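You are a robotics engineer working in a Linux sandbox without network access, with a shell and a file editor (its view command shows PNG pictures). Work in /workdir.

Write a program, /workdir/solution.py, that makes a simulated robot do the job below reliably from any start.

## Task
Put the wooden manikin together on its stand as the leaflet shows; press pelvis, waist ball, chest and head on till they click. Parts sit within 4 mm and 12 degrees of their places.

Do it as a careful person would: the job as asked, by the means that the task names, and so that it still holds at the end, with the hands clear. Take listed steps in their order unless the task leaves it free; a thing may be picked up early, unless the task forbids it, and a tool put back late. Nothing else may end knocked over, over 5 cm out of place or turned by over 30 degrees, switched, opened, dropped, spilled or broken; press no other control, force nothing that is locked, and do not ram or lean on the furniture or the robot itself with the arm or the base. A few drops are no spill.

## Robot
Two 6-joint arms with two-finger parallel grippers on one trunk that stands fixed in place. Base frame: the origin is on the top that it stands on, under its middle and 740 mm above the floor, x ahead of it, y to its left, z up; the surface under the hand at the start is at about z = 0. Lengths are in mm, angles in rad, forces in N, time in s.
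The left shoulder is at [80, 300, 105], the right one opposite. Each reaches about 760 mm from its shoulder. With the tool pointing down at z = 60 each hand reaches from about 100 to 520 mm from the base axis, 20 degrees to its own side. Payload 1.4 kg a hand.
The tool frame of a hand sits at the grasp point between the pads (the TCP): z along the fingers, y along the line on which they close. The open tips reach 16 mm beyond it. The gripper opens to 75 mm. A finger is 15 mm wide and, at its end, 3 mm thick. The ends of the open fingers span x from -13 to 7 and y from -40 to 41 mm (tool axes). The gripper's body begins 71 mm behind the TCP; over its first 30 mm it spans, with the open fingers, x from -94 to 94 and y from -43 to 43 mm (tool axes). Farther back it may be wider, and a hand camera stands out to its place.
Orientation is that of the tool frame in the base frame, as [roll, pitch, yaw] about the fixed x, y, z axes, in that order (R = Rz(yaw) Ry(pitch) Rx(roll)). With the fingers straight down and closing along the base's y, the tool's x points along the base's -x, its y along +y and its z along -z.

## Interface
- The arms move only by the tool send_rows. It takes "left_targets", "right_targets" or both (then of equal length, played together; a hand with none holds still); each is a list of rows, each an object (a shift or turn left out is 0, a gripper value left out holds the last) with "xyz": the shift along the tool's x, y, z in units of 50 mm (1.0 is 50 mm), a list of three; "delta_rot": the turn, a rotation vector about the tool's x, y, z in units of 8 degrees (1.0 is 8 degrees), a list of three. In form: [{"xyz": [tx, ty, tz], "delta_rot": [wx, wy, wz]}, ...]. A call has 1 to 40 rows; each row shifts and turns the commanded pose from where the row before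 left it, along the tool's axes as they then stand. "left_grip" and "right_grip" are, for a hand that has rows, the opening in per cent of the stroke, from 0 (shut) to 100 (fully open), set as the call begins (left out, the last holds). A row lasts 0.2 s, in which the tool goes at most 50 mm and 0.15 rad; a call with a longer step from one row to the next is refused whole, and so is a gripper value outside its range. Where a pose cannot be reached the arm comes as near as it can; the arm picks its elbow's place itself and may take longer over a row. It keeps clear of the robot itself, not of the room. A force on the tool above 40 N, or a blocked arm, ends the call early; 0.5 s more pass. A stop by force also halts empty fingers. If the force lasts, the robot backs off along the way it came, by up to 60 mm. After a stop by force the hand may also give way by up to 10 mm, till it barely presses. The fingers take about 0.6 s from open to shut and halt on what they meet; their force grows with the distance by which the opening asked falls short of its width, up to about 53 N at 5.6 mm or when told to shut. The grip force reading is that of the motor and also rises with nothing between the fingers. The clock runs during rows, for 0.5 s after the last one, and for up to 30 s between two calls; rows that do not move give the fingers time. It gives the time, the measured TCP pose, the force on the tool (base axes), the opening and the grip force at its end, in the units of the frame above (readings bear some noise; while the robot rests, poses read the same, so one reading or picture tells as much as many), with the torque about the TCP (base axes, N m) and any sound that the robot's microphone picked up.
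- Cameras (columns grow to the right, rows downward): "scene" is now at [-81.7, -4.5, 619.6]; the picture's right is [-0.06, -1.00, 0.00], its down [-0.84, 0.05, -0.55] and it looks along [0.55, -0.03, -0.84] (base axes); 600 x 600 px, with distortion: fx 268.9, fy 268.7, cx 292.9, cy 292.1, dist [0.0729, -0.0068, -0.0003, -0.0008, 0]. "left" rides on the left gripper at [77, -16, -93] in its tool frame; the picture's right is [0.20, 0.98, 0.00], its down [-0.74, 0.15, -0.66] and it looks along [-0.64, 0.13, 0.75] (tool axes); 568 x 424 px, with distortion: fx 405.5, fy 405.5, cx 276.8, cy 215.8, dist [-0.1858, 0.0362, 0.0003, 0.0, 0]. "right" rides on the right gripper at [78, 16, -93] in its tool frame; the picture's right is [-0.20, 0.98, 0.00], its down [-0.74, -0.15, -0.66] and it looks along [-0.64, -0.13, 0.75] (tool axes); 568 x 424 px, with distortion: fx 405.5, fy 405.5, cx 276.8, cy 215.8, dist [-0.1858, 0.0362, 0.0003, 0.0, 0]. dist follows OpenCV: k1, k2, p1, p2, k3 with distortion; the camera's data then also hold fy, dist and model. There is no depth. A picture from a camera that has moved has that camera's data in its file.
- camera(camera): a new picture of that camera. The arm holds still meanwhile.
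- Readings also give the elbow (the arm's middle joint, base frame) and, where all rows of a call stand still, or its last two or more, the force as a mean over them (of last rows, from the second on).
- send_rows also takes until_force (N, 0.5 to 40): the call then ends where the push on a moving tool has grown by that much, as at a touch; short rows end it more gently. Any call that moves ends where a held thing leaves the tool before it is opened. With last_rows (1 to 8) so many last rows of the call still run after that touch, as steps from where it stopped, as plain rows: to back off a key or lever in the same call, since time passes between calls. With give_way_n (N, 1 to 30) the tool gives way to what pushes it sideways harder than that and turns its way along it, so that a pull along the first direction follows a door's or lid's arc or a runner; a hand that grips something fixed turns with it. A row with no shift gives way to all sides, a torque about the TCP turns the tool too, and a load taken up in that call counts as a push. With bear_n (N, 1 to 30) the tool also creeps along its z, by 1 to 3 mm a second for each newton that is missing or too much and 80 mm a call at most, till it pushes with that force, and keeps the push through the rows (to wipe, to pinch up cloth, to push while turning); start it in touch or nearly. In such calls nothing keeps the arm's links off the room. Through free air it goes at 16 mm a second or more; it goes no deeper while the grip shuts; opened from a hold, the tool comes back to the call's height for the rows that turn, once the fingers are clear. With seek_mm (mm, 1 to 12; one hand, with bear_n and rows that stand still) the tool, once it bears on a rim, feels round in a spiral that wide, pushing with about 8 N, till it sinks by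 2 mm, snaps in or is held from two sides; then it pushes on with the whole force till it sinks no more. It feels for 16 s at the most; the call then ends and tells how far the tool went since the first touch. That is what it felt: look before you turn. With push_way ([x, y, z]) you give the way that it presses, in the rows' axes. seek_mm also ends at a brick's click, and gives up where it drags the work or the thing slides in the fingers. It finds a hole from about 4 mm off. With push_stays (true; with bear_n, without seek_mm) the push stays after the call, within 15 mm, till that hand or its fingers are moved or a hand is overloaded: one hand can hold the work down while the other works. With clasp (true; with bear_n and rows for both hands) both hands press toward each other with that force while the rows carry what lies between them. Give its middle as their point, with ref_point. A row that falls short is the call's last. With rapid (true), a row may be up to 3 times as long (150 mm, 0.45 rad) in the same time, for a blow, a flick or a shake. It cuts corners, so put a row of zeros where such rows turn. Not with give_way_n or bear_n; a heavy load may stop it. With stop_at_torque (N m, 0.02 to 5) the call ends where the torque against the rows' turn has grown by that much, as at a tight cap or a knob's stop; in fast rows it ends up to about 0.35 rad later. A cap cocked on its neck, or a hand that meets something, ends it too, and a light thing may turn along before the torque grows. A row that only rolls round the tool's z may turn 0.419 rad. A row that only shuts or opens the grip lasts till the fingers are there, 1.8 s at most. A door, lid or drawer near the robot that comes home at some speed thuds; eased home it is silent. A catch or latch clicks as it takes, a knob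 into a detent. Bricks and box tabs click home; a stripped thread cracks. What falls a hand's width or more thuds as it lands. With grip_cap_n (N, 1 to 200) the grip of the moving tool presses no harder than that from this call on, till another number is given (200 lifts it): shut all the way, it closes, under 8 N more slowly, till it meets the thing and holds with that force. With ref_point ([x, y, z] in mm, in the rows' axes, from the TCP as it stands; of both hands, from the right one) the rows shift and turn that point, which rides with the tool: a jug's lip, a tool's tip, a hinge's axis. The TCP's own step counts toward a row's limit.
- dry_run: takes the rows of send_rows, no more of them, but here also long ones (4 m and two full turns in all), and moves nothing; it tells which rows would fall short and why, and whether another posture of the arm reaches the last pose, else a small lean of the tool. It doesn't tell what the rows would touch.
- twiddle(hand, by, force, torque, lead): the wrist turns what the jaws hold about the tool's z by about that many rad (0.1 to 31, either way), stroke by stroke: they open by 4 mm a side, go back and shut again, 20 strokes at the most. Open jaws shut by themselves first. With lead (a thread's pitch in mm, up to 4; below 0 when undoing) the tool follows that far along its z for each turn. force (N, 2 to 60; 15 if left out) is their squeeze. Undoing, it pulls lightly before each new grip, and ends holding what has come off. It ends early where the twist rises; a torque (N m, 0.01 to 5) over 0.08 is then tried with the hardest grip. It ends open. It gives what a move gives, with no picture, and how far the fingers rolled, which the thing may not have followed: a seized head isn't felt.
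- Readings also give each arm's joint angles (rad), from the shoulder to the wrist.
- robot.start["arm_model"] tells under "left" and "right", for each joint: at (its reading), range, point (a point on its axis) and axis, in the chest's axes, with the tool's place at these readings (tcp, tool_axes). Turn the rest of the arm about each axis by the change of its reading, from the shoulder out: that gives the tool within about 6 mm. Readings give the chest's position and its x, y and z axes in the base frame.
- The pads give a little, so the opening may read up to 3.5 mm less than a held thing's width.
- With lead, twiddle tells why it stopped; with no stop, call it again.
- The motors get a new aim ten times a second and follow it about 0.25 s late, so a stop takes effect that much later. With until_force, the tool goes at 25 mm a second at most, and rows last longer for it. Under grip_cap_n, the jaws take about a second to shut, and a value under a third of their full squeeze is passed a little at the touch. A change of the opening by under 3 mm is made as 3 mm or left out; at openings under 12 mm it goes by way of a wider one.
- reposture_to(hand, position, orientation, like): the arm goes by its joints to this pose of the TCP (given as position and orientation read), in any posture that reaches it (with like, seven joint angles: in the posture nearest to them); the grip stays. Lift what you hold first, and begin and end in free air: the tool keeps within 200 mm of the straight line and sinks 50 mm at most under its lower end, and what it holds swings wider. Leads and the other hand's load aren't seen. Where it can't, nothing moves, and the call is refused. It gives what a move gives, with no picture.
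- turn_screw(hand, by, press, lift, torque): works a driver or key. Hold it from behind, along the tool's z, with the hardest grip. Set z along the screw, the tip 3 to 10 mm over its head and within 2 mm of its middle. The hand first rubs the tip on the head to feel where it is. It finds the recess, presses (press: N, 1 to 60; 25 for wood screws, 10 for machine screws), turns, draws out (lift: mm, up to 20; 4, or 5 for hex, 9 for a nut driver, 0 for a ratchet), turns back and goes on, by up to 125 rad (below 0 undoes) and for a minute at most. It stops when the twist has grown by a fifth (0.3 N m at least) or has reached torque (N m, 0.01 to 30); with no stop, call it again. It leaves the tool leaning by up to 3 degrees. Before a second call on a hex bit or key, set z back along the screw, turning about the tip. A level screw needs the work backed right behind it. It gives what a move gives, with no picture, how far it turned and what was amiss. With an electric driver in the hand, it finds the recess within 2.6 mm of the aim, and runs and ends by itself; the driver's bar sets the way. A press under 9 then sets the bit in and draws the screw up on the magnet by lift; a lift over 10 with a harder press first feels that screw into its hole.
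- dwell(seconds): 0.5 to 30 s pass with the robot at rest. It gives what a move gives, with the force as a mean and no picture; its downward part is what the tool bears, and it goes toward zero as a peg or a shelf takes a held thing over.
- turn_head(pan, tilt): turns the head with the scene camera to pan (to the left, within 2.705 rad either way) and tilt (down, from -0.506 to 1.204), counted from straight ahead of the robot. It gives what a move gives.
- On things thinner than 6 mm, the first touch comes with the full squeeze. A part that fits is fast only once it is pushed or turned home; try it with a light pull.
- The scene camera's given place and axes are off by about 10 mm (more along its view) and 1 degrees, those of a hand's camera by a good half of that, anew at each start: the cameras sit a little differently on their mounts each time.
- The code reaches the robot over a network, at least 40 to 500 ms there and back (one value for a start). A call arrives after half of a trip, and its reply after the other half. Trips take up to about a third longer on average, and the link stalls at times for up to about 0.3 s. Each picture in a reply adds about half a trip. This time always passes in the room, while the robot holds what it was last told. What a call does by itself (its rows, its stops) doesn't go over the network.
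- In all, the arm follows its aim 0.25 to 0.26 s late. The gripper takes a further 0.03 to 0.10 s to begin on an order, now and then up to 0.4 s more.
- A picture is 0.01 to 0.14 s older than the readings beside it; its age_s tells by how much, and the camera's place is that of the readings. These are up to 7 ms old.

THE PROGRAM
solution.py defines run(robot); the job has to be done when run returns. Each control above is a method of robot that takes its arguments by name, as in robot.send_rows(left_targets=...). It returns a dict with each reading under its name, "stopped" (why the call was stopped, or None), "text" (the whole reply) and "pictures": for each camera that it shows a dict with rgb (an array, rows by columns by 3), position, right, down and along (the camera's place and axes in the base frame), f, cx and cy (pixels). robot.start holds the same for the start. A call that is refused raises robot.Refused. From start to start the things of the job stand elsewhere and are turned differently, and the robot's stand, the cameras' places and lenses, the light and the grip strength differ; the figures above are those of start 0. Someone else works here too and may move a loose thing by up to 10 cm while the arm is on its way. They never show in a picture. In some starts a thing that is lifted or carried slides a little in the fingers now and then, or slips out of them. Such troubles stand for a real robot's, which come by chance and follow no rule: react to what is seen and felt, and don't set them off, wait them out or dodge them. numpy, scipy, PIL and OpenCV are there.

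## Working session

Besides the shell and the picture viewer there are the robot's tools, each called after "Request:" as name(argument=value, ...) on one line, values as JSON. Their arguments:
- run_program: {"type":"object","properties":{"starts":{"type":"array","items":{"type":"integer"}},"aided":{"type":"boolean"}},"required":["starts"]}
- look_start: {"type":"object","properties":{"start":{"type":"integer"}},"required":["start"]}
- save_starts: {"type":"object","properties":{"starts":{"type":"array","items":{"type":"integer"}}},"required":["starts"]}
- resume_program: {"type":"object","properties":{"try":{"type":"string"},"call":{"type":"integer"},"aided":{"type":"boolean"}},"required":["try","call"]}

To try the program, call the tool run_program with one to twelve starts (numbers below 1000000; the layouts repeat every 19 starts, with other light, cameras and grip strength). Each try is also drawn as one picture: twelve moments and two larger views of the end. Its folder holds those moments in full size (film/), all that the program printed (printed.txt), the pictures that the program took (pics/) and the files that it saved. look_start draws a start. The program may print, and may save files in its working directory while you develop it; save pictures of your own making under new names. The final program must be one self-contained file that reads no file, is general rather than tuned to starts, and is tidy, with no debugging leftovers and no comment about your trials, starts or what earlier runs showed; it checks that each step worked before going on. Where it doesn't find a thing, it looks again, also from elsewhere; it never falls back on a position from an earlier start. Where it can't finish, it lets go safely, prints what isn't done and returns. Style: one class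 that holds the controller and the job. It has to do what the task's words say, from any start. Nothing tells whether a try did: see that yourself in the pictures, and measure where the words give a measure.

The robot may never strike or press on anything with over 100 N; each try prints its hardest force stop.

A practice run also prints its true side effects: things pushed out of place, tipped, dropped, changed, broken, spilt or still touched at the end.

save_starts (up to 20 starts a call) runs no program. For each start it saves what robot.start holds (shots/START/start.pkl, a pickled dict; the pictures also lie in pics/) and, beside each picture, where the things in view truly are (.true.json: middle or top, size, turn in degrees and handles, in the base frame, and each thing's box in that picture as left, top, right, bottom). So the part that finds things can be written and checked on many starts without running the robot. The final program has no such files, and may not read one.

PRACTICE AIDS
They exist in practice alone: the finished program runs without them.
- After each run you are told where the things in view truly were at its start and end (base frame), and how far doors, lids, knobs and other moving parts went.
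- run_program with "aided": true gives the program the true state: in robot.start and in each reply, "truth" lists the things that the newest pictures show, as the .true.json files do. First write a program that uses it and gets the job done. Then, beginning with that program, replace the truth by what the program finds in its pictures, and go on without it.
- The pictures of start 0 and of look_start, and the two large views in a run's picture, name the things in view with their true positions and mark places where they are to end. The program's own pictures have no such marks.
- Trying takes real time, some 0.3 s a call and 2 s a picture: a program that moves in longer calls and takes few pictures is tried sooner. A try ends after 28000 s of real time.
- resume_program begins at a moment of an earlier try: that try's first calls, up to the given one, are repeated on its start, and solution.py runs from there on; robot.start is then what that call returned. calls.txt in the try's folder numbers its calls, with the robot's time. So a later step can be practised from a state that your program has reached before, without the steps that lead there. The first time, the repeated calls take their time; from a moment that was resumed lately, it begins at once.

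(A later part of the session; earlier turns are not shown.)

```bash
cd /workdir/dev; cat src/00_head.py src/10_arm.py src/20_solids.py
```

```text
"""Puts the wooden drawing manikin together on its stand.

Lengths are in mm, angles in rad. A pose is a 4 x 4 matrix. A part's own frame has its origin in the
middle of its underside and its z along its length.
"""
from contextlib import suppress
from itertools import combinations, product
from types import SimpleNamespace as Record

import cv2
import numpy as np
from scipy import ndimage, sparse
from scipy.sparse.csgraph import connected_components
from scipy.spatial import ConvexHull, cKDTree
from scipy.spatial.distance import cdist
from scipy.spatial.transform import Rotation

HANDS = ("left", "right")
SIDE = {"left": 1.0, "right": -1.0}
OTHER = {"left": "right", "right": "left"}
UP = np.array([0.0, 0.0, 1.0])


# ---------------------------------------------------------------- poses

def turn(vector):
    """The rotation matrix of a rotation vector, or of each of several."""
    return Rotation.from_rotvec(np.asarray(vector, float)).as_matrix()


def turn_vector(matrix):
    return Rotation.from_matrix(matrix).as_rotvec()


def about(axis, angle):
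    """The rotation matrix about axis 0, 1 or 2, for an angle or an array of angles."""
    angle = np.asarray(angle, float)
    i, j = (axis + 1) % 3, (axis + 2) % 3
    matrix = np.zeros(angle.shape + (3, 3))
    matrix[..., axis, axis] = 1
    matrix[..., i, i] = matrix[..., j, j] = np.cos(angle)
    matrix[..., j, i] = np.sin(angle)
    matrix[..., i, j] = -np.sin(angle)
    return matrix


def make_pose(rotation=np.eye(3), position=(0, 0, 0)):
    rotation, position = np.asarray(rotation, float), np.asarray(position, float)
    pose = np.zeros(np.broadcast_shapes(rotation.shape[:-2], position.shape[:-1]) + (4, 4))
    pose[..., :3, :3], pose[..., :3, 3], pose[..., 3, 3] = rotation, position, 1
    return pose


def shift(vector):
    return make_pose(position=vector)


def inverse(pose):
    back = np.swapaxes(pose[..., :3, :3], -1, -2)
    return make_pose(back, -(back @ pose[..., :3, 3:])[..., 0])


def carry(pose, points):
    """Points given in a pose's frame, in the frame that the pose is given in."""
    origin = pose[:3, 3] if pose.ndim == 2 else pose[..., None, :3, 3]
    return np.asarray(points, float) @ np.swapaxes(pose[..., :3, :3], -1, -2) + origin


def nudge(pose, step):
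    """The pose shifted by step[:3] and turned about its own origin by step[3:], both in the base axes."""
    return make_pose(turn(step[3:]) @ pose[:3, :3], pose[:3, 3] + step[:3])


def deviation(pose, reference):
    """The nudge that takes the reference to the pose."""
    return np.r_[pose[:3, 3] - reference[:3, 3], turn_vector(pose[:3, :3] @ reference[:3, :3].T)]


def unit(vector):
    vector = np.asarray(vector, float)
    return vector / np.maximum(np.linalg.norm(vector, axis=-1, keepdims=True), 1e-12)


def cross_matrix(vector):
    return np.cross(np.eye(3), np.asarray(vector, float)[..., None, :])


def angle_between(a, b):
    return np.arccos(np.clip(np.sum(unit(a) * unit(b), -1), -1, 1))


def heading_of(pose):
    return np.arctan2(pose[1, 0], pose[0, 0])


# ---------------------------------------------------------------- the arm

SHOULDER, UPPER_ARM, FOREARM, FOREARM_BEND, WRIST = 20.0, 264.0, 252.25, 0.2401, 74.0
TCP_OFFSET = np.array([44.0, 0.0, 166.2])
JOINT_LOW = np.array([-2.583, -1.536, 0.45, -1.536, 0.035, -2.059])
JOINT_HIGH = np.array([3.019, 2.059, 3.054, 1.536, 3.107, 2.059])
JOINT_LEVERS = np.array([450.0, 450.0, 400.0, 270.0, 220.0, 140.0])
JOINT_SAG = np.radians([0, 0.04, 0.08, 0.24, 0.7, 0])             # per N m of load
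JOINT_PLAY = np.radians([0.115, 0.01, 0, 0, 0.055, 0.02])
LINK_MASSES = ((1, 1.47, (0, 0, 132)), (2, 0.98, (-30, 0, 122)), (3, 0.47, (0, 0, 37)),
               (4, 0.4, (0, 0, 10)), (5, 0.7, (-34, 0, -96)))

# An arm's errors: its camera's shift and turn on the mount, the joints' zeros, its foot's shift and lean.
ERROR_SPREAD = np.r_[4, 4, 8, [0.012] * 3, [0.03] * 6, [7] * 3, 0.005, 0.015]
ERROR_COUNT = len(ERROR_SPREAD)


def arm_foot(hand):
    return np.array([60.0, 300.0 * SIDE[hand], 105.0])


def link_poses(hand, joints):
    """The poses of the six links; the last is the tool's."""
    q, side = np.moveaxis(np.asarray(joints, float), -1, 0), SIDE[hand]
    steps = ((about(2, -side * q[0]), arm_foot(hand)),
             (about(1, q[1]), (SHOULDER, 0, 0)),
             (about(1, q[2]), (0, 0, UPPER_ARM)),
             (about(1, q[3]), (-FOREARM * np.sin(FOREARM_BEND), 0, FOREARM * np.cos(FOREARM_BEND))),
             (about(0, -side * (q[4] - np.pi / 2)), (0, 0, WRIST)),
             (about(2, -side * q[5]), (0, 0, 0)))
    poses = [np.eye(4)]
    for rotation, position in steps:
        poses.append(poses[-1] @ make_pose(rotation, position))
    return poses[1:-1] + [poses[-1] @ shift(TCP_OFFSET)]


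def joint_axes(hand, links):
    """Each joint's direction and a point on it."""
    side = SIDE[hand]
    ways = [links[i][..., :3, axis] * sign
            for i, (axis, sign) in enumerate(((2, -side), (1, 1), (1, 1), (1, 1), (0, -side), (2, -side)))]
    return np.stack(ways, -2), np.stack([links[i][..., :3, 3] for i in (0, 1, 2, 3, 4, 4)], -2)


def solve_joints(hand, pose):
    """The joint angles that give a tool pose; nan where it is too far."""
    rotation, side = pose[..., :3, :3], SIDE[hand]
    wrist = pose[..., :3, 3] - rotation @ TCP_OFFSET - arm_foot(hand)
    heading = np.arctan2(wrist[..., 1], wrist[..., 0])
    local = about(2, -heading) @ rotation
    pitch = (np.arctan2(local[..., 0, 2], local[..., 2, 2]) + 0.8) % (2 * np.pi) - 0.8
    swing = np.arcsin(np.clip(-local[..., 1, 2], -1, 1))
    out = np.hypot(wrist[..., 0], wrist[..., 1]) - SHOULDER - WRIST * np.sin(pitch)
    up = wrist[..., 2] - WRIST * np.cos(pitch)
    cosine = (out ** 2 + up ** 2 - UPPER_ARM ** 2 - FOREARM ** 2) / (2 * UPPER_ARM * FOREARM)
    bend = np.arccos(np.where(np.abs(cosine) <= 1, cosine, np.nan))
    lean = np.arctan2(out, up) - np.arctan2(FOREARM * np.sin(bend), UPPER_ARM + FOREARM * np.cos(bend))
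    rest = about(0, -swing) @ about(1, -pitch) @ local
    roll = np.arctan2(rest[..., 1, 0], rest[..., 0, 0])
    elbow = bend + FOREARM_BEND
    return np.stack([-side * heading, lean, elbow, pitch - lean - elbow, np.pi / 2 - side * swing, -side * roll], -1)


def joint_room(joints):
    """How far the joint nearest to its end is from it; negative where the pose is out of reach."""
    return np.nan_to_num(np.minimum(joints - JOINT_LOW, JOINT_HIGH - joints).min(-1), nan=-1.0)


def sag(hand, joints):
    """How far the joints give under the arm's own weight."""
    links = link_poses(hand, joints)
    ways, points = joint_axes(hand, links)
    torque = 0.0
    for link, mass, middle in LINK_MASSES:
        lever = (links[link] @ np.r_[middle, 1])[..., None, :3] - points
        torque = torque + (np.cross(lever, UP * -9.81e-3 * mass) * ways).sum(-1) * (np.arange(6) <= link)
    return JOINT_SAG * torque


def foot_error(hand, errors):
    return make_pose(turn(np.r_[errors[15:], 0]), arm_foot(hand) + errors[12:15]) @ shift(-arm_foot(hand))


def true_links(hand, joints, play, errors):
    """Where the links truly are at these joint readings."""
    angles = joints + errors[6:12] + sag(hand, joints) - JOINT_PLAY * play
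    foot = foot_error(hand, errors)
    return [foot @ link for link in link_poses(hand, angles)]


def true_camera(hand, joints, play, errors, mount):
    """Where the hand's camera truly is, and how that changes with each of the arm's errors."""
    links = true_links(hand, joints, play, errors)
    pose = links[-1] @ mount @ make_pose(turn(errors[3:6]), errors[:3])
    ways, points = joint_axes(hand, links)
    change = np.zeros((6, ERROR_COUNT))
    change[:3, :3] = change[3:, 3:6] = pose[:3, :3]
    change[:, 6:12] = np.r_[np.cross(ways, pose[:3, 3] - points).T, ways.T]
    change[:3, 12:15] = np.eye(3)
    change[:, 15:] = np.r_[-cross_matrix(pose[:3, 3] - arm_foot(hand)), np.eye(3)][:, :2]
    return pose, change


def joint_span(a, b):
    """About how far the hand goes between two sets of joint angles."""
    return np.linalg.norm((a - b) * JOINT_LEVERS, axis=-1)


def connect(start, goal, is_free, chance):
    """Joint angles from start to goal with free straight lines between them, by a random tree from each; or None."""
    if is_free(start, goal):
        return [start, goal]
    trees = [[[start]], [[goal]]]
    for attempt in range(300):
        mine, theirs = trees[attempt % 2], trees[1 - attempt % 2]
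        sample = mine[0][0] + (goal - start) * chance.uniform(-0.3, 0.3) * (attempt > 5)
        sample[1] -= chance.uniform(0.1, 0.6)
        sample = np.clip(sample + chance.normal(0, min(0.01 * attempt, 0.5), 6), JOINT_LOW + 0.12, JOINT_HIGH - 0.12)
        branch = min(mine, key=lambda way: joint_span(way[-1], sample))
        if is_free(branch[-1], sample):
            mine.append(branch + [sample])
            for other in sorted(theirs, key=lambda way: joint_span(way[-1], sample))[:2]:
                if is_free(sample, other[-1]):
                    return tighten((mine[-1] + other[::-1])[::-1 if attempt % 2 else 1], is_free, chance)
    return None


def tighten(path, is_free, chance):
    """The path with its corners drawn in as far as it stays free."""
    for _ in range(30):
        if len(path) > 2:
            k = chance.integers(1, len(path) - 1)
            before, corner, after = path[k - 1:k + 2]
            drawn = corner + ((before + after) / 2 - corner) * chance.uniform(0, 1) * (chance.random(6) < 0.6)
            if len(path) > 3 and is_free(before, after):
                del path[k]
            elif is_free(before, drawn) and is_free(drawn, after):
                path[k] = drawn
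    return path


# ---------------------------------------------------------------- solids

def solid(points, stuff=None):
    """The convex hull of some points. Its outline is looked for in pictures only if it has a stuff."""
    points = np.asarray(points, float)
    hull = ConvexHull(points)
    points = points[hull.vertices]
    middle = (points.min(0) + points.max(0)) / 2
    return Record(points=points, planes=np.unique(hull.equations.round(5), axis=0), stuff=stuff,
                  middle=middle, radius=np.linalg.norm(points - middle, axis=1).max())


def block(xs, ys, zs, stuff=None):
    return solid(list(product(xs, ys, zs)), stuff)


def loft(rows, stuff=None, at=(0, 0, 0), power=2.0, corners=32):
    """A solid round about z, from rows of (z, radius) or (z, half depth, half width); a higher power is squarer."""
    angles = np.arange(corners) * 2 * np.pi / corners
    ring = np.c_[np.cos(angles), np.sin(angles)]
    ring *= (1 + (np.pi / corners) ** 2 / 3) / np.linalg.norm(ring, power, axis=1, keepdims=True)
    return solid(np.concatenate([np.c_[ring * row[1:], np.full(corners, row[0])] for row in rows]) + at, stuff)


def ball(middle, radius, low, high, stuff, at=(0, 0, 0)):
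    """A ball on the z axis, cut flat at two heights."""
    angles = np.linspace(*np.arcsin(np.clip((np.array([low, high]) - middle) / radius, -0.99, 0.99)), 9)
    return loft(np.c_[middle + radius * np.sin(angles), radius * np.cos(angles)], stuff, at, corners=24)


def skin(pieces, spacing):
    """Points about that far apart all over some solids."""
    found = []
    for piece in pieces:
        corners = piece.points[ConvexHull(piece.points).simplices]
        steps = int(np.linalg.norm(corners - np.roll(corners, 1, 1), axis=2).max() / spacing * 2) + 1
        shares = np.array([(i, j, steps - i - j) for i in range(steps + 1) for j in range(steps + 1 - i)]) / steps
        found.append((shares @ corners).reshape(-1, 3))
    found = np.concatenate(found)
    return found[np.unique(np.round(found / spacing), axis=0, return_index=True)[1]]


def as_balls(points, radius):
    return np.c_[points, np.full(len(points), radius)]


def bundle(pieces, margins):
    """Solids, each grown by a margin, in the form that distance_to takes."""
    planes = [piece.planes - [0, 0, 0, margin] for piece, margin in zip(pieces, margins)]
    return np.concatenate(planes).astype(np.float32), np.cumsum([0] + [len(p) for p in planes[:-1]])


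def distance_to(bundled, points):
    planes, starts = bundled
    return np.maximum.reduceat(planes[:, :3] @ points.astype(np.float32).T + planes[:, 3:], starts).min(0)


# ---------------------------------------------------------------- the hand

def finger_piece(rows):
    """A piece of the finger on the tool's +y side, from rows of (z, lowest x, highest x, thickness)."""
    return solid([(x, y, z) for z, low, high, thick in rows for x in (low, high) for y in (0, thick)])


FINGER = [finger_piece([(16, -6, 6, 3), (-12, -32, 7, 7)]),
          finger_piece([(-12, -32, 7, 7), (-32, -50, 8, 15), (-65, -50, 9, 27)]),
          finger_piece([(-32, -50, -49, 15), (-52, -95, -49, 22), (-65, -95, -49, 27)])]
PALM = [block((-96, 9), (-43, 43), (-63, -88)),
        loft([(-88, 31), (-190, 31)], at=(-44, 0, 0), corners=8),
        block((-96, -60), (-25, 25), (-88, -114)),
        block((-116, -10), (-36, 36), (-138, -202)),
        solid([(x, y + dy, z + dz) for x, y, z in ((-14, 8, -122), (85, 16, -110))
               for dy in (-6, 6) for dz in (-7, 7)]),
        block((70, 103), (2, 32), (-92, -124))]
FINGER_BUNDLE = bundle(FINGER, (0, 1, 3))
PALM_BUNDLE = bundle(PALM, [5] * len(PALM))
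FINGER_CORNERS = np.concatenate([piece.points for piece in FINGER])
PALM_CORNERS = np.concatenate([piece.points for piece in PALM])
HAND_MIDDLE, HAND_HALF = np.array([[-7.0], [0.0], [-95.0]]), np.array([[115.0], [68.0], [112.0]])
OPEN_GAP, LEAST_GAP, AMPLE_ROOM = 75.0, 13.0, 12.0
ARM_BALLS = ([(1, (0, 0, z), 55) for z in (110, 160, 210, 264)]
             + [(2, (-60, 0, z), 48) for z in (40, 90, 140, 190, 245)] + [(3, (0, 0, 40), 46), (3, (0, 0, 74), 46)])


def hand_distance(hand, points, gap):
    """How far points given in the tool frame are from the hand."""
    x, y, z = points.T
    return np.minimum(distance_to(FINGER_BUNDLE, np.c_[x, np.abs(y) - gap / 2, z]),
                      distance_to(PALM_BUNDLE, np.c_[x, -SIDE[hand] * y, z]))


def hand_room(hand, tool, gap, balls):
    """How far the hand is from some rows of (x, y, z, radius), as long as that is not ample."""
    local = tool[:3, :3].T @ (balls[:, :3] - tool[:3, 3]).T
    near = (np.abs(local - HAND_MIDDLE) - HAND_HALF).max(0) < balls[:, 3] + AMPLE_ROOM
    return (hand_distance(hand, local[:, near].T, gap) - balls[near, 3]).min(initial=AMPLE_ROOM)


def hand_corners(hand, tools, gaps):
    """The corners of the fingers and those of the rest of the hand, for each tool pose."""
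    finger = FINGER_CORNERS + np.multiply.outer(gaps, [(0, 0.5, 0)])
    return (carry(tools, np.concatenate([finger, finger * (1, -1, 1)], -2)),
            carry(tools, PALM_CORNERS * (1, -SIDE[hand], 1)))


def arm_balls(links):
    """The middles of balls that cover the arm's links, and their radii."""
    middles = np.stack([(links[link] @ np.r_[place, 1])[..., :3] for link, place, _ in ARM_BALLS], -2)
    return middles, np.array([radius for _, _, radius in ARM_BALLS], float)
```

```bash
cd /workdir/dev; cat src/25_kinds.py src/50_core.py
```

```text
# ---------------------------------------------------------------- the kit

BOARD_HALF, BOARD_TOP = np.array([250.0, 310.0]), 9.0
# The leaflet's face lies at x = foot + lean * z from the board's middle.
LEAFLET_FOOT, LEAFLET_LEAN, LEAFLET_HALF, LEAFLET_TOP = 43.0, 0.73, 212.0, 280.0
LEG_SPREAD, ARM_SPREAD, PEG_LENGTH, ROD_TOP = 19.0, 22.0, 10.8, 168.6


def wood(heights, *radii, **options):
    return loft(np.column_stack([heights, *radii]), "wood", **options)


def peg(base, radius=2.28, length=PEG_LENGTH):
    return loft([(base + 0.05, radius), (base + length - 1, radius), (base + length, radius - 0.7)], "steel", corners=16)


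def square(middle, half, heights, stuff):
    return block((-half, half), (middle - half, middle + half), heights, stuff)


def sole():
    arc = np.linspace(0, np.pi / 2, 7)
    return solid([(way * (end - radius + (radius - bevel) * np.cos(a)), side * (9.3 - radius + (radius - bevel) * np.sin(a)), z)
                  for z, bevel in ((0, 0.7), (0.7, 0), (9.4, 0), (10.1, 0.7))
                  for way, end, radius in ((-1, 33.4, 8.1), (1, 11.8, 5.5)) for side in (1, -1) for a in arc], "wood")


def arm_pieces():
    at = (0, 25, 0)
    limb = [wood([-5.5, -21.4, -37.2, -53], [7.3, 8.3, 7.4, 5.7], at=at, corners=20), ball(-56, 6.4, -60, -52, "wood", at),
            wood([-59, -72.3, -85.7, -99], [5.8, 6.8, 5.2, 4.2], at=at, corners=20),
            wood([-98, -107.2, -116.5, -122.3], [4.9, 7.6, 6.4, 2.7], [3.8, 4.2, 3.6, 1.5], at=at, corners=20)]
    return [block((-5.4, 5.4), (-3, 22), (0, 7.5), "wood"), ball(-0.5, 9.3, -10, 9, "wood", at),
            *(solid(piece.points - np.outer(piece.points[:, 2], (0, 0.053, 0)), "wood") for piece in limb)]


def make_grasps(points, lines):
    """Tool poses round lines of (place, heading, width, worth) along which the fingers may close on a thing."""
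    angles, depths = (part.ravel() for part in np.meshgrid(np.radians(np.arange(0, 360, 6)), [1, 5, 8, 11]))
    holds = np.interp(depths, [1, 5, 8, 11], [0, -0.1, -0.5, -1.2])
    poses, widths, worth = [np.zeros((0, 4, 4))], [], []
    for place, heading, width, value in lines:
        frame = make_pose(about(2, np.radians(heading)), place)
        local = carry(inverse(frame), points)
        local = local[(np.abs(local[:, 1]) > width / 2) | (np.linalg.norm(local, axis=1) > 50)]
        tools = make_pose(about(1, angles)) @ shift(np.outer(-depths, UP))
        rooms = hand_distance("left", carry(inverse(tools), local).reshape(-1, 3), width + 1)
        clear = rooms.reshape(len(tools), -1).min(1, initial=1) > 0
        poses.append(frame @ tools[clear])
        widths += [width] * clear.sum()
        worth += list(value + holds[clear])
    return Record(poses=np.concatenate(poses), widths=np.array(widths), worth=np.array(worth))


def make_kind(name, pieces, height, symmetry=1, rests=(), lines=(), clicks=False):
    """A kind of thing. Its symmetry about z is 1, 2 or 0 for round; its rests are (axis, degrees) from upright."""
    points = np.concatenate([piece.points for piece in pieces])
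    low, high = points.min(0), points.max(0)
    grid = np.stack(np.meshgrid(*map(np.arange, low + 1, high, [4] * 3)), -1).reshape(-1, 3)
    wooden = [piece for piece in pieces if piece.stuff == "wood"]
    fine, spins = skin(pieces, 4), symmetry or 30
    return Record(name=name, pieces=pieces, height=height, symmetry=symmetry, clicks=clicks, points=points,
                  middle=(low + high) / 2, radius=np.linalg.norm(points - (low + high) / 2, axis=1).max(),
                  rests=[about(axis, np.radians(degrees)) for axis, degrees in rests],
                  spins=make_pose(about(2, np.arange(spins) * 2 * np.pi / spins)),
                  wooden=np.array([piece.stuff == "wood" for piece in pieces]),
                  core=grid[distance_to(bundle(wooden, [0] * len(wooden)), grid) < 0] if wooden else None,
                  skin=fine, rough_skin=skin(pieces, 9), grasps=make_grasps(fine, lines))


FOOT = make_kind("foot", [sole(), ball(15.6, 7.7, 10.1, 20.1, "wood"), peg(20.1, 2.2)], 20.1,
                 rests=[(0, 0), (0, 90), (0, -90), (1, 90), (1, -150)],
                 lines=[((x, 0, z), heading + flip, width, value - 0.2 * (z - 6)) for z in (6, 9, 12) for flip in (0, 180)
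                        for x, heading, width, value in ((-21, 0, 18.6, 1), (-8, 0, 18.6, 1.2), (-10.8, 90, 45.2, 0.8))]
                 + [((0, 0, z), heading, 4.4, 0.2 - 0.15 * (z - 26)) for z in (26, 29) for heading in range(0, 360, 15)])
SHIN = make_kind("shin", [wood(np.linspace(0, 47.5, 7), [6.4, 7.3, 8.45, 9.45, 10.35, 10.2, 8.7]),
                          ball(52.6, 8.7, 47.5, 58.1, "wood"), peg(58.1)], 58.1, 0,
                 rests=[(1, 0), (1, 84)], lines=[((0, 0, 35), 0, 20.8, 0)])
THIGH = make_kind("thigh", [wood(np.linspace(0, 52, 7), [7.75, 9.5, 10.7, 11.9, 13.05, 13.0, 11.0]),
                            ball(55.3, 10.4, 52, 62.1, "wood"), peg(62.1)], 62.1, 0,
                  rests=[(1, 0), (1, 82)], lines=[((0, 0, 39), 0, 26.2, 0)])
PELVIS = make_kind("pelvis", [wood([0, 3.1, 8.4, 15, 21.8, 27.4, 31.1], [14.3, 17.7, 19.1, 18.9, 17.6, 14.7, 11.7],
                                   [25.7, 28.7, 30.7, 30.7, 28.5, 24, 19.4], power=2.75, corners=48),
                              peg(31.1, length=9.9)], 31.1, 2, clicks=True,
                   rests=[(1, 0), (1, 25), (1, 90), (1, 140)],
                   lines=[((0, 0, z), heading, width, worth - 0.1 * (z - 11))
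                          for z in (11, 15) for heading, width, worth in ((90, 38.2, 0), (0, 61.4, -0.5))])
WAIST = make_kind("waist ball", [ball(11.4, 15, 0, 22.2, "wood"), peg(22.2)], 22.2, 0, clicks=True,
                  rests=[(1, 0), (1, 70), (1, 125)], lines=[((0, 0, 11.4), 0, 30, 0), ((0, 0, 14.5), 0, 30, -0.4)])
CHEST = make_kind("chest", [wood([0, 8.8, 17.6, 27, 36.3, 44.6, 51.9], [12, 15, 16.7, 18.5, 19.2, 19.4, 17.8],
                                 [19.1, 23.5, 26.2, 29.1, 30.3, 31.3, 28.9], power=2.75, corners=48),
                            peg(51.9, 1.2, 11.1),
                            *(square(y, 3.1, (51.9, 52), "hole") for y in (ARM_SPREAD, -ARM_SPREAD))], 51.9, 2, clicks=True,
                  rests=[(1, 0), (1, 85), (1, 145), (0, 75)],
                  lines=[((0, 0, 39), 90, 38.8, 0), ((0, 0, 42), 0, 62.6, -0.3)])
HEAD = make_kind("head", [wood([9.9, 15.6, 21.3, 27.8, 34.3, 40.4, 45, 48], [8.1, 11.6, 13.8, 15.4, 15.8, 14.6, 11.4, 6.4]),
                          wood([0, 10.9], [7.6, 7.6], corners=24)], 48, 0, clicks=True,
                 rests=[(1, 0), (1, 77), (1, 100)], lines=[((0, 0, 32.5), 0, 31.6, 0)])
ARM = make_kind("arm", arm_pieces(), 9, rests=[(1, 90), (1, -90)],
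                lines=[((0, y, z), heading, width, worth - 0.6 * abs(np.cos(np.radians(heading))))
                       for y, z, width, worth in ((25, -0.5, 18.6, 0), (26.1, -21, 16.6, -0.3))
                       for heading in range(0, 360, 15)])
STAND = make_kind("stand", [loft([(0, 59.8), (13.9, 59.8), (17.8, 55.9)], "black", corners=72),
                            loft([(17.8, 1.85), (ROD_TOP, 1.85)], "steel", corners=12),
                            *(square(y, 2.8, (17.8, 25.8), "steel") for y in (LEG_SPREAD, -LEG_SPREAD))], 17.8, 2)
POST = make_kind("post", [square(0, 7.8, (0, 134), "wood")], 134)
LOOSE_KINDS = (FOOT, FOOT, SHIN, SHIN, THIGH, THIGH, PELVIS, WAIST, CHEST, HEAD)


def make_thing(kind, pose=None):
    return Record(identity=object(), kind=kind, pose=pose, support=0.0, seen=0, stopovers=0)


def expect(thing, spreads, pose=None):
    """Says where the next fit expects a thing, with the spreads of its place (x and y, z) and turn (tilt, yaw)."""
    flat, height, tilt, yaw = spreads
    thing.pose = thing.prior = thing.pose if pose is None else pose
    thing.firmness = np.diag(np.array([flat, flat, height, tilt, tilt, yaw], float) ** -2)
    return thing


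def middle_of(thing):
    return carry(thing.pose, thing.kind.middle)


def resting(kind, rotation, place):
    """The pose of a thing that rests, so turned, on a place."""
    return make_pose(rotation, place - np.r_[(rotation @ kind.middle)[:2], (kind.points @ rotation[2]).min()])


def nearest_spin(kind, pose, like):
    """Of the poses in which a thing looks as it does in this one, the one that is turned most like another."""
    if kind.symmetry:
        poses = pose @ kind.spins
        return poses[(poses[:, :3, :3] * like[:3, :3]).sum((1, 2)).argmax()]
    return make_pose(turn(np.cross(like[:3, 2], pose[:3, 2]) / np.sinc(angle_between(like[:3, 2], pose[:3, 2]) / np.pi))
                     @ like[:3, :3], pose[:3, 3])


def make_seats(stand):
    """The places of the parts in the leaflet's order. Each names the seats under it and its offset to the left."""
    def seat(name, kind, under, offset=0.0, lead=PEG_LENGTH):
        return Record(name=name, kind=kind, under=under, offset=offset, lead=lead, part=None)

    base = Record(name="stand", kind=STAND, under=[], part=stand)
    feet = [seat(hand + " foot", FOOT, [base], SIDE[hand] * LEG_SPREAD, 8.0) for hand in HANDS]
    shins = [seat(hand + " shin", SHIN, [foot]) for hand, foot in zip(HANDS, feet)]
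    thighs = [seat(hand + " thigh", THIGH, [shin]) for hand, shin in zip(HANDS, shins)]
    pelvis = seat("pelvis", PELVIS, thighs)
    waist = seat("waist ball", WAIST, [pelvis])
    chest = seat("chest", CHEST, [waist])
    arms = [seat(hand + " arm", ARM, [chest], SIDE[hand] * ARM_SPREAD) for hand in HANDS]
    return [*feet, *shins, *thighs, pelvis, waist, chest, *arms, seat("head", HEAD, [chest])]


# ---------------------------------------------------------------- the controller and the job

ROW_SHIFT, ROW_TURN, MOST_ROWS = 50.0, np.radians(8), 40
PARK = np.radians([-25, -35, 115, 45, 90, 0])
SURVEY = {"left": np.radians([[13, -34, 106, 80, 106, -76], [52, 18, 74, 75, 131, -106], [64, 21, 63, 80, 120, -55],
                              [42, 33, 40, 70, 108, 10], [45, 6, 77, 68, 49, 56], [38, 4, 87, 78, 36, 65],
                              [36, -6, 88, 63, 48, 86], [51, 7, 86, 46, 31, 75], [25, -30, 109, 80, 76, 103],
                              [11, -9, 85, 80, 31, 80], [-12, -4, 88, 78, 34, 89], [23, -1, 123, -29, 41, 82]]),
          "right": np.radians([[4, -22, 116, 77, 32, 63], [-3, -31, 107, 65, 30, 92], [-4, -31, 107, 75, 62, 75],
                               [43, -18, 91, 78, 88, 104], [44, 5, 89, 62, 50, 87], [19, 16, 77, 61, 39, 101],
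                               [37, -7, 124, -19, 115, 82], [53, 5, 77, 80, 110, -58], [34, 23, 52, 76, 95, -46],
                               [-4, -18, 105, 65, 102, -105], [11, -27, 107, 80, 103, -106],
                               [5, -40, 119, 80, 117, -100], [42, -2, 118, -6, 142, -78]])}
UNSEEN_HEIGHT = 190.0
MAST = np.array([(0, 0, z, 45) for z in range(0, 640, 40)], float)
TRAVEL_MARGIN, CRUISING_HEIGHT = 8.0, 110.0
MOST_TRIM = np.array([2.5] * 3 + [0.01] * 3)
FOUND = 0.48
VIEW_SPREAD = np.array([0.25] * 3 + [0.0008] * 3)
CLOSE_VIEW_SPREAD = np.array([1.2] * 3 + [0.004] * 3)
GRIP_FORCE, PRESS_FORCE = 30.0, 33.0
PICK_SPARE, PLACE_SPARE = 15.0, 7.0          # how much wider than a part the fingers open
STANDOFF, LIFT, DETOUR_COST = 40.0, 30.0, 1.5

Setback = RuntimeError


class ManikinBuilder:
    def __init__(self, robot):
        self.robot = robot
        self.reading = robot.start
        self.chance = np.random.default_rng(0)
        self.arms = {hand: Record(errors=np.zeros(ERROR_COUNT), play=np.zeros(6), trim=np.zeros(6),
                                  aim=self.read_pose(hand), mount=None, held=None, grasp=None, placing=False) for hand in HANDS}
        self.things, self.seats, self.stand = [], [], None
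        self.furniture = MAST

    # ------------------------------------------------------------ readings

    def read_pose(self, hand):
        rotation = Rotation.from_euler("xyz", self.reading[hand + "_orientation"]).as_matrix()
        return make_pose(rotation, self.reading[hand + "_position"])

    def joints(self, hand):
        return solve_joints(hand, self.read_pose(hand))

    def gap(self, hand):
        return float(self.reading[hand + "_finger_gap"])

    def links(self, hand, joints, play=0.0):
        return true_links(hand, joints, play, self.arms[hand].errors)

    def tool(self, hand):
        """Where the tool truly is."""
        return self.links(hand, self.joints(hand), self.arms[hand].play)[-1]

    def joints_for(self, hand, pose):
        """The joint readings at which the tool truly has a pose, or each of several."""
        errors = self.arms[hand].errors
        angles = solve_joints(hand, inverse(foot_error(hand, errors)) @ pose)
        return angles - errors[6:12] - sag(hand, angles)

    # ------------------------------------------------------------ moving

    def send(self, hand, aims, rest=0, **options):
        """Takes the commanded pose through some poses. A move that is cut short is a setback."""
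        arm = self.arms[hand]
        aims = list(aims)
        aims += [aims[-1] if aims else arm.aim] * rest
        for first in range(0, len(aims), MOST_ROWS):
            batch = aims[first:first + MOST_ROWS]
            steps = [inverse(a) @ b for a, b in zip([arm.aim] + batch, batch)]
            rows = [{"xyz": (step[:3, 3] / ROW_SHIFT).tolist(),
                     "delta_rot": (turn_vector(step[:3, :3]) / ROW_TURN).tolist()} for step in steps]
            before = self.joints(hand)
            self.reading = self.robot.send_rows(**{hand + "_targets": rows}, **options)
            arm.play = np.clip(arm.play + np.nan_to_num(self.joints(hand) - before) / 0.003, -1, 1)
            arm.aim = batch[-1]
            self.log_move(hand, len(rows), options)  #D
            if self.reading["stopped"] or "out of reach" in self.reading["text"]:
                arm.aim, arm.trim = self.read_pose(hand), np.zeros(6)
                raise Setback(f"the {hand} arm stopped: {self.reading['stopped'] or 'out of reach'}")

    def grip(self, hand, gap, **options):
        """Opens the fingers to a gap, or shuts them."""
        self.send(hand, [], 1, **{hand + "_grip": 100 * min(gap / OPEN_GAP, 1.0)}, **options)

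    def glide(self, hand, pose, step=10.0, rest=0):
        """Takes the tool straight to a pose."""
        arm = self.arms[hand]
        joints = self.joints_for(hand, pose)
        if joint_room(joints) < 0:
            raise Setback(f"the {hand} arm does not reach")
        way = deviation(nudge(link_poses(hand, joints)[-1], arm.trim), arm.aim)
        count = int(max(np.linalg.norm(way[:3]), 170 * np.linalg.norm(way[3:])) / step) + 1
        self.send(hand, [nudge(arm.aim, way * share) for share in np.arange(1, count + 1) / count], rest)

    def settle(self, hand, pose, within, step=10.0):
        """Glides to a pose and trims the command till the soft joints have truly got there."""
        for _ in range(4):
            self.glide(hand, pose, step, rest=1)
            miss = deviation(pose, self.tool(hand))
            if np.linalg.norm(miss * (1, 1, 0.4, 25, 25, 25)) < within:
                break
            self.arms[hand].trim = self.arms[hand].trim + np.clip(0.8 * miss, -MOST_TRIM, MOST_TRIM)

    def follow(self, hand, path, step=28.0, rest=0):
        """Goes along straight lines between joint readings."""
        arm = self.arms[hand]
        arm.trim = np.zeros(6)
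        last, aims = solve_joints(hand, arm.aim), []
        for joints in path:
            fine = link_poses(hand, np.linspace(last, joints, 21))[-1]
            rates = [(np.linalg.norm(way[:3]) / step, np.linalg.norm(way[3:]) / (step * 0.0045))
                     for way in map(deviation, fine[1:], fine[:-1])]
            aims += list(link_poses(hand, np.linspace(last, joints, int(20 * np.max(rates)) + 2)[1:])[-1])
            last = joints
        self.send(hand, aims, rest)
        if len(aims) > 3:
            lately = self.joints(hand) - solve_joints(hand, aims[-3])
            arm.play = np.where(np.abs(lately) > 0.012, np.sign(lately), arm.play)

    def travel(self, hand, joints, rest=0):
        """Goes to some joint readings round all that is in the way, the other arm going aside if need be."""
        path = self.find_path(hand, self.joints(hand), joints)
        aside = None if path else self.find_path(OTHER[hand], self.joints(OTHER[hand]), PARK)
        if aside:
            self.follow(OTHER[hand], aside)
            path = self.find_path(hand, self.joints(hand), joints)
        if not path:
            raise Setback(f"the {hand} arm finds no clear way")
        self.follow(hand, path, rest=rest)

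    # ------------------------------------------------------------ keeping clear

    def obstacles(self, *without):
        """The furniture and the things that no hand holds, as rows of (x, y, z, radius)."""
        without += tuple(arm.held for arm in self.arms.values())
        return np.concatenate([self.furniture] + [as_balls(carry(thing.pose, thing.kind.skin), 0.5) for thing in self.things
                                                  if thing.pose is not None and thing not in without])

    def arm_cover(self, hand, joints=None):
        """An arm with its load, as rows of (x, y, z, radius)."""
        links = self.links(hand, self.joints(hand) if joints is None else joints)
        middles, radii = arm_balls(links)
        corners = np.concatenate([*hand_corners(hand, links[-1], self.gap(hand)), carry(links[-1], self.load(hand))])
        return np.r_[np.c_[middles, radii + 15], [np.r_[arm_foot(hand) - UP * 30, 90]], as_balls(corners, 30)]

    def load(self, hand):
        """Points on what a hand holds, in the tool's frame."""
        arm = self.arms[hand]
        return np.zeros((0, 3)) if arm.held is None else carry(arm.grasp, arm.held.kind.rough_skin)

    def floor(self, points, grow=4.0):
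        """The height of what things rest on under each point, with the board taken as somewhat larger."""
        if self.stand is None:
            return np.full(points.shape[:-1], UNSEEN_HEIGHT)
        off_board = np.abs(points[..., :2] - self.board) - BOARD_HALF
        return np.where(np.maximum(off_board[..., 0], off_board[..., 1]) < grow, BOARD_TOP, 0.0)

    def headroom(self, hand, tools, gaps, load=np.zeros((0, 3))):
        """For each tool pose, how high hand and load are over the table."""
        fingers, palm = hand_corners(hand, tools, gaps)
        points = np.concatenate([fingers, palm - UP * 7, carry(tools, load)], -2)
        return (points[..., 2] - self.floor(points)).min(-1)

    def clearance(self, hand, joints, gaps, balls, load=np.zeros((0, 3))):
        """For each row of joint readings, how far arm, hand and load are from some balls."""
        links = self.links(hand, joints)
        room = np.array([hand_room(hand, tool, gap, balls) for tool, gap in zip(links[-1], np.broadcast_to(gaps, len(joints)))])
        room = np.minimum(room, (inverse(links[0]) @ links[4])[:, 0, 3] - 50)
        middles, radii = arm_balls(links)
        coarse = balls[np.unique(np.round(balls[:, :3] / 16) @ (1, 1e3, 1e6), return_index=True)[1]]
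        for middle, radius in zip(middles.transpose(1, 0, 2), radii):
            room = np.minimum(room, (cdist(middle, coarse[:, :3]) - coarse[:, 3]).min(1) - radius - 8)
        if len(load):
            distance, nearest = cKDTree(balls[:, :3]).query(carry(links[-1], load))
            room = np.minimum(room, (distance - balls[nearest, 3]).min(1))
        return room

    def find_path(self, hand, start, goal):
        """A list of joint readings that rises, crosses over the loose things and sinks to the goal, or None."""
        balls = np.r_[self.obstacles(), self.arm_cover(OTHER[hand])]
        gap, load = self.gap(hand), self.load(hand)

        def room(joints):
            return np.minimum(self.clearance(hand, joints, gap, balls, load),
                              self.headroom(hand, self.links(hand, joints)[-1], gap, load) - level)

        def is_free(a, b):
            line = np.linspace(a, b, int(joint_span(a, b) / 9) + 2)
            needed = np.minimum(TRAVEL_MARGIN, (margins + 0.1 * joint_span(line[:, None], ends)).min(1))
            return all((room(line[k::4]) >= needed[k::4]).all() for k in range(min(4, len(line))))

        level, ends = 0.0, np.array([start, goal])
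        margins, raised, heights = room(ends) - 1, [], []
        if margins[1] < -1:
            return None
        for end in ends:
            tool = self.links(hand, end)[-1]
            height = self.headroom(hand, tool, gap, load)
            for rise in np.linspace(max(CRUISING_HEIGHT - height, 0) if self.stand else 0, 0, 4):
                joints = self.joints_for(hand, shift(UP * rise) @ tool) if rise else end
                if not rise or joint_room(joints) > 0.05 and is_free(end, joints):
                    break
            raised.append(joints)
            heights.append(height + rise)
        level, ends = max(min(*heights, CRUISING_HEIGHT) - 30, 0), np.array(raised)
        margins = np.minimum(room(ends) - 1, TRAVEL_MARGIN)
        between = connect(*ends, is_free, self.chance)
        return between and [joints for joints, last in zip([*between, goal], [start, *between])
                            if joints is goal or joint_span(joints, last) > 1]
```

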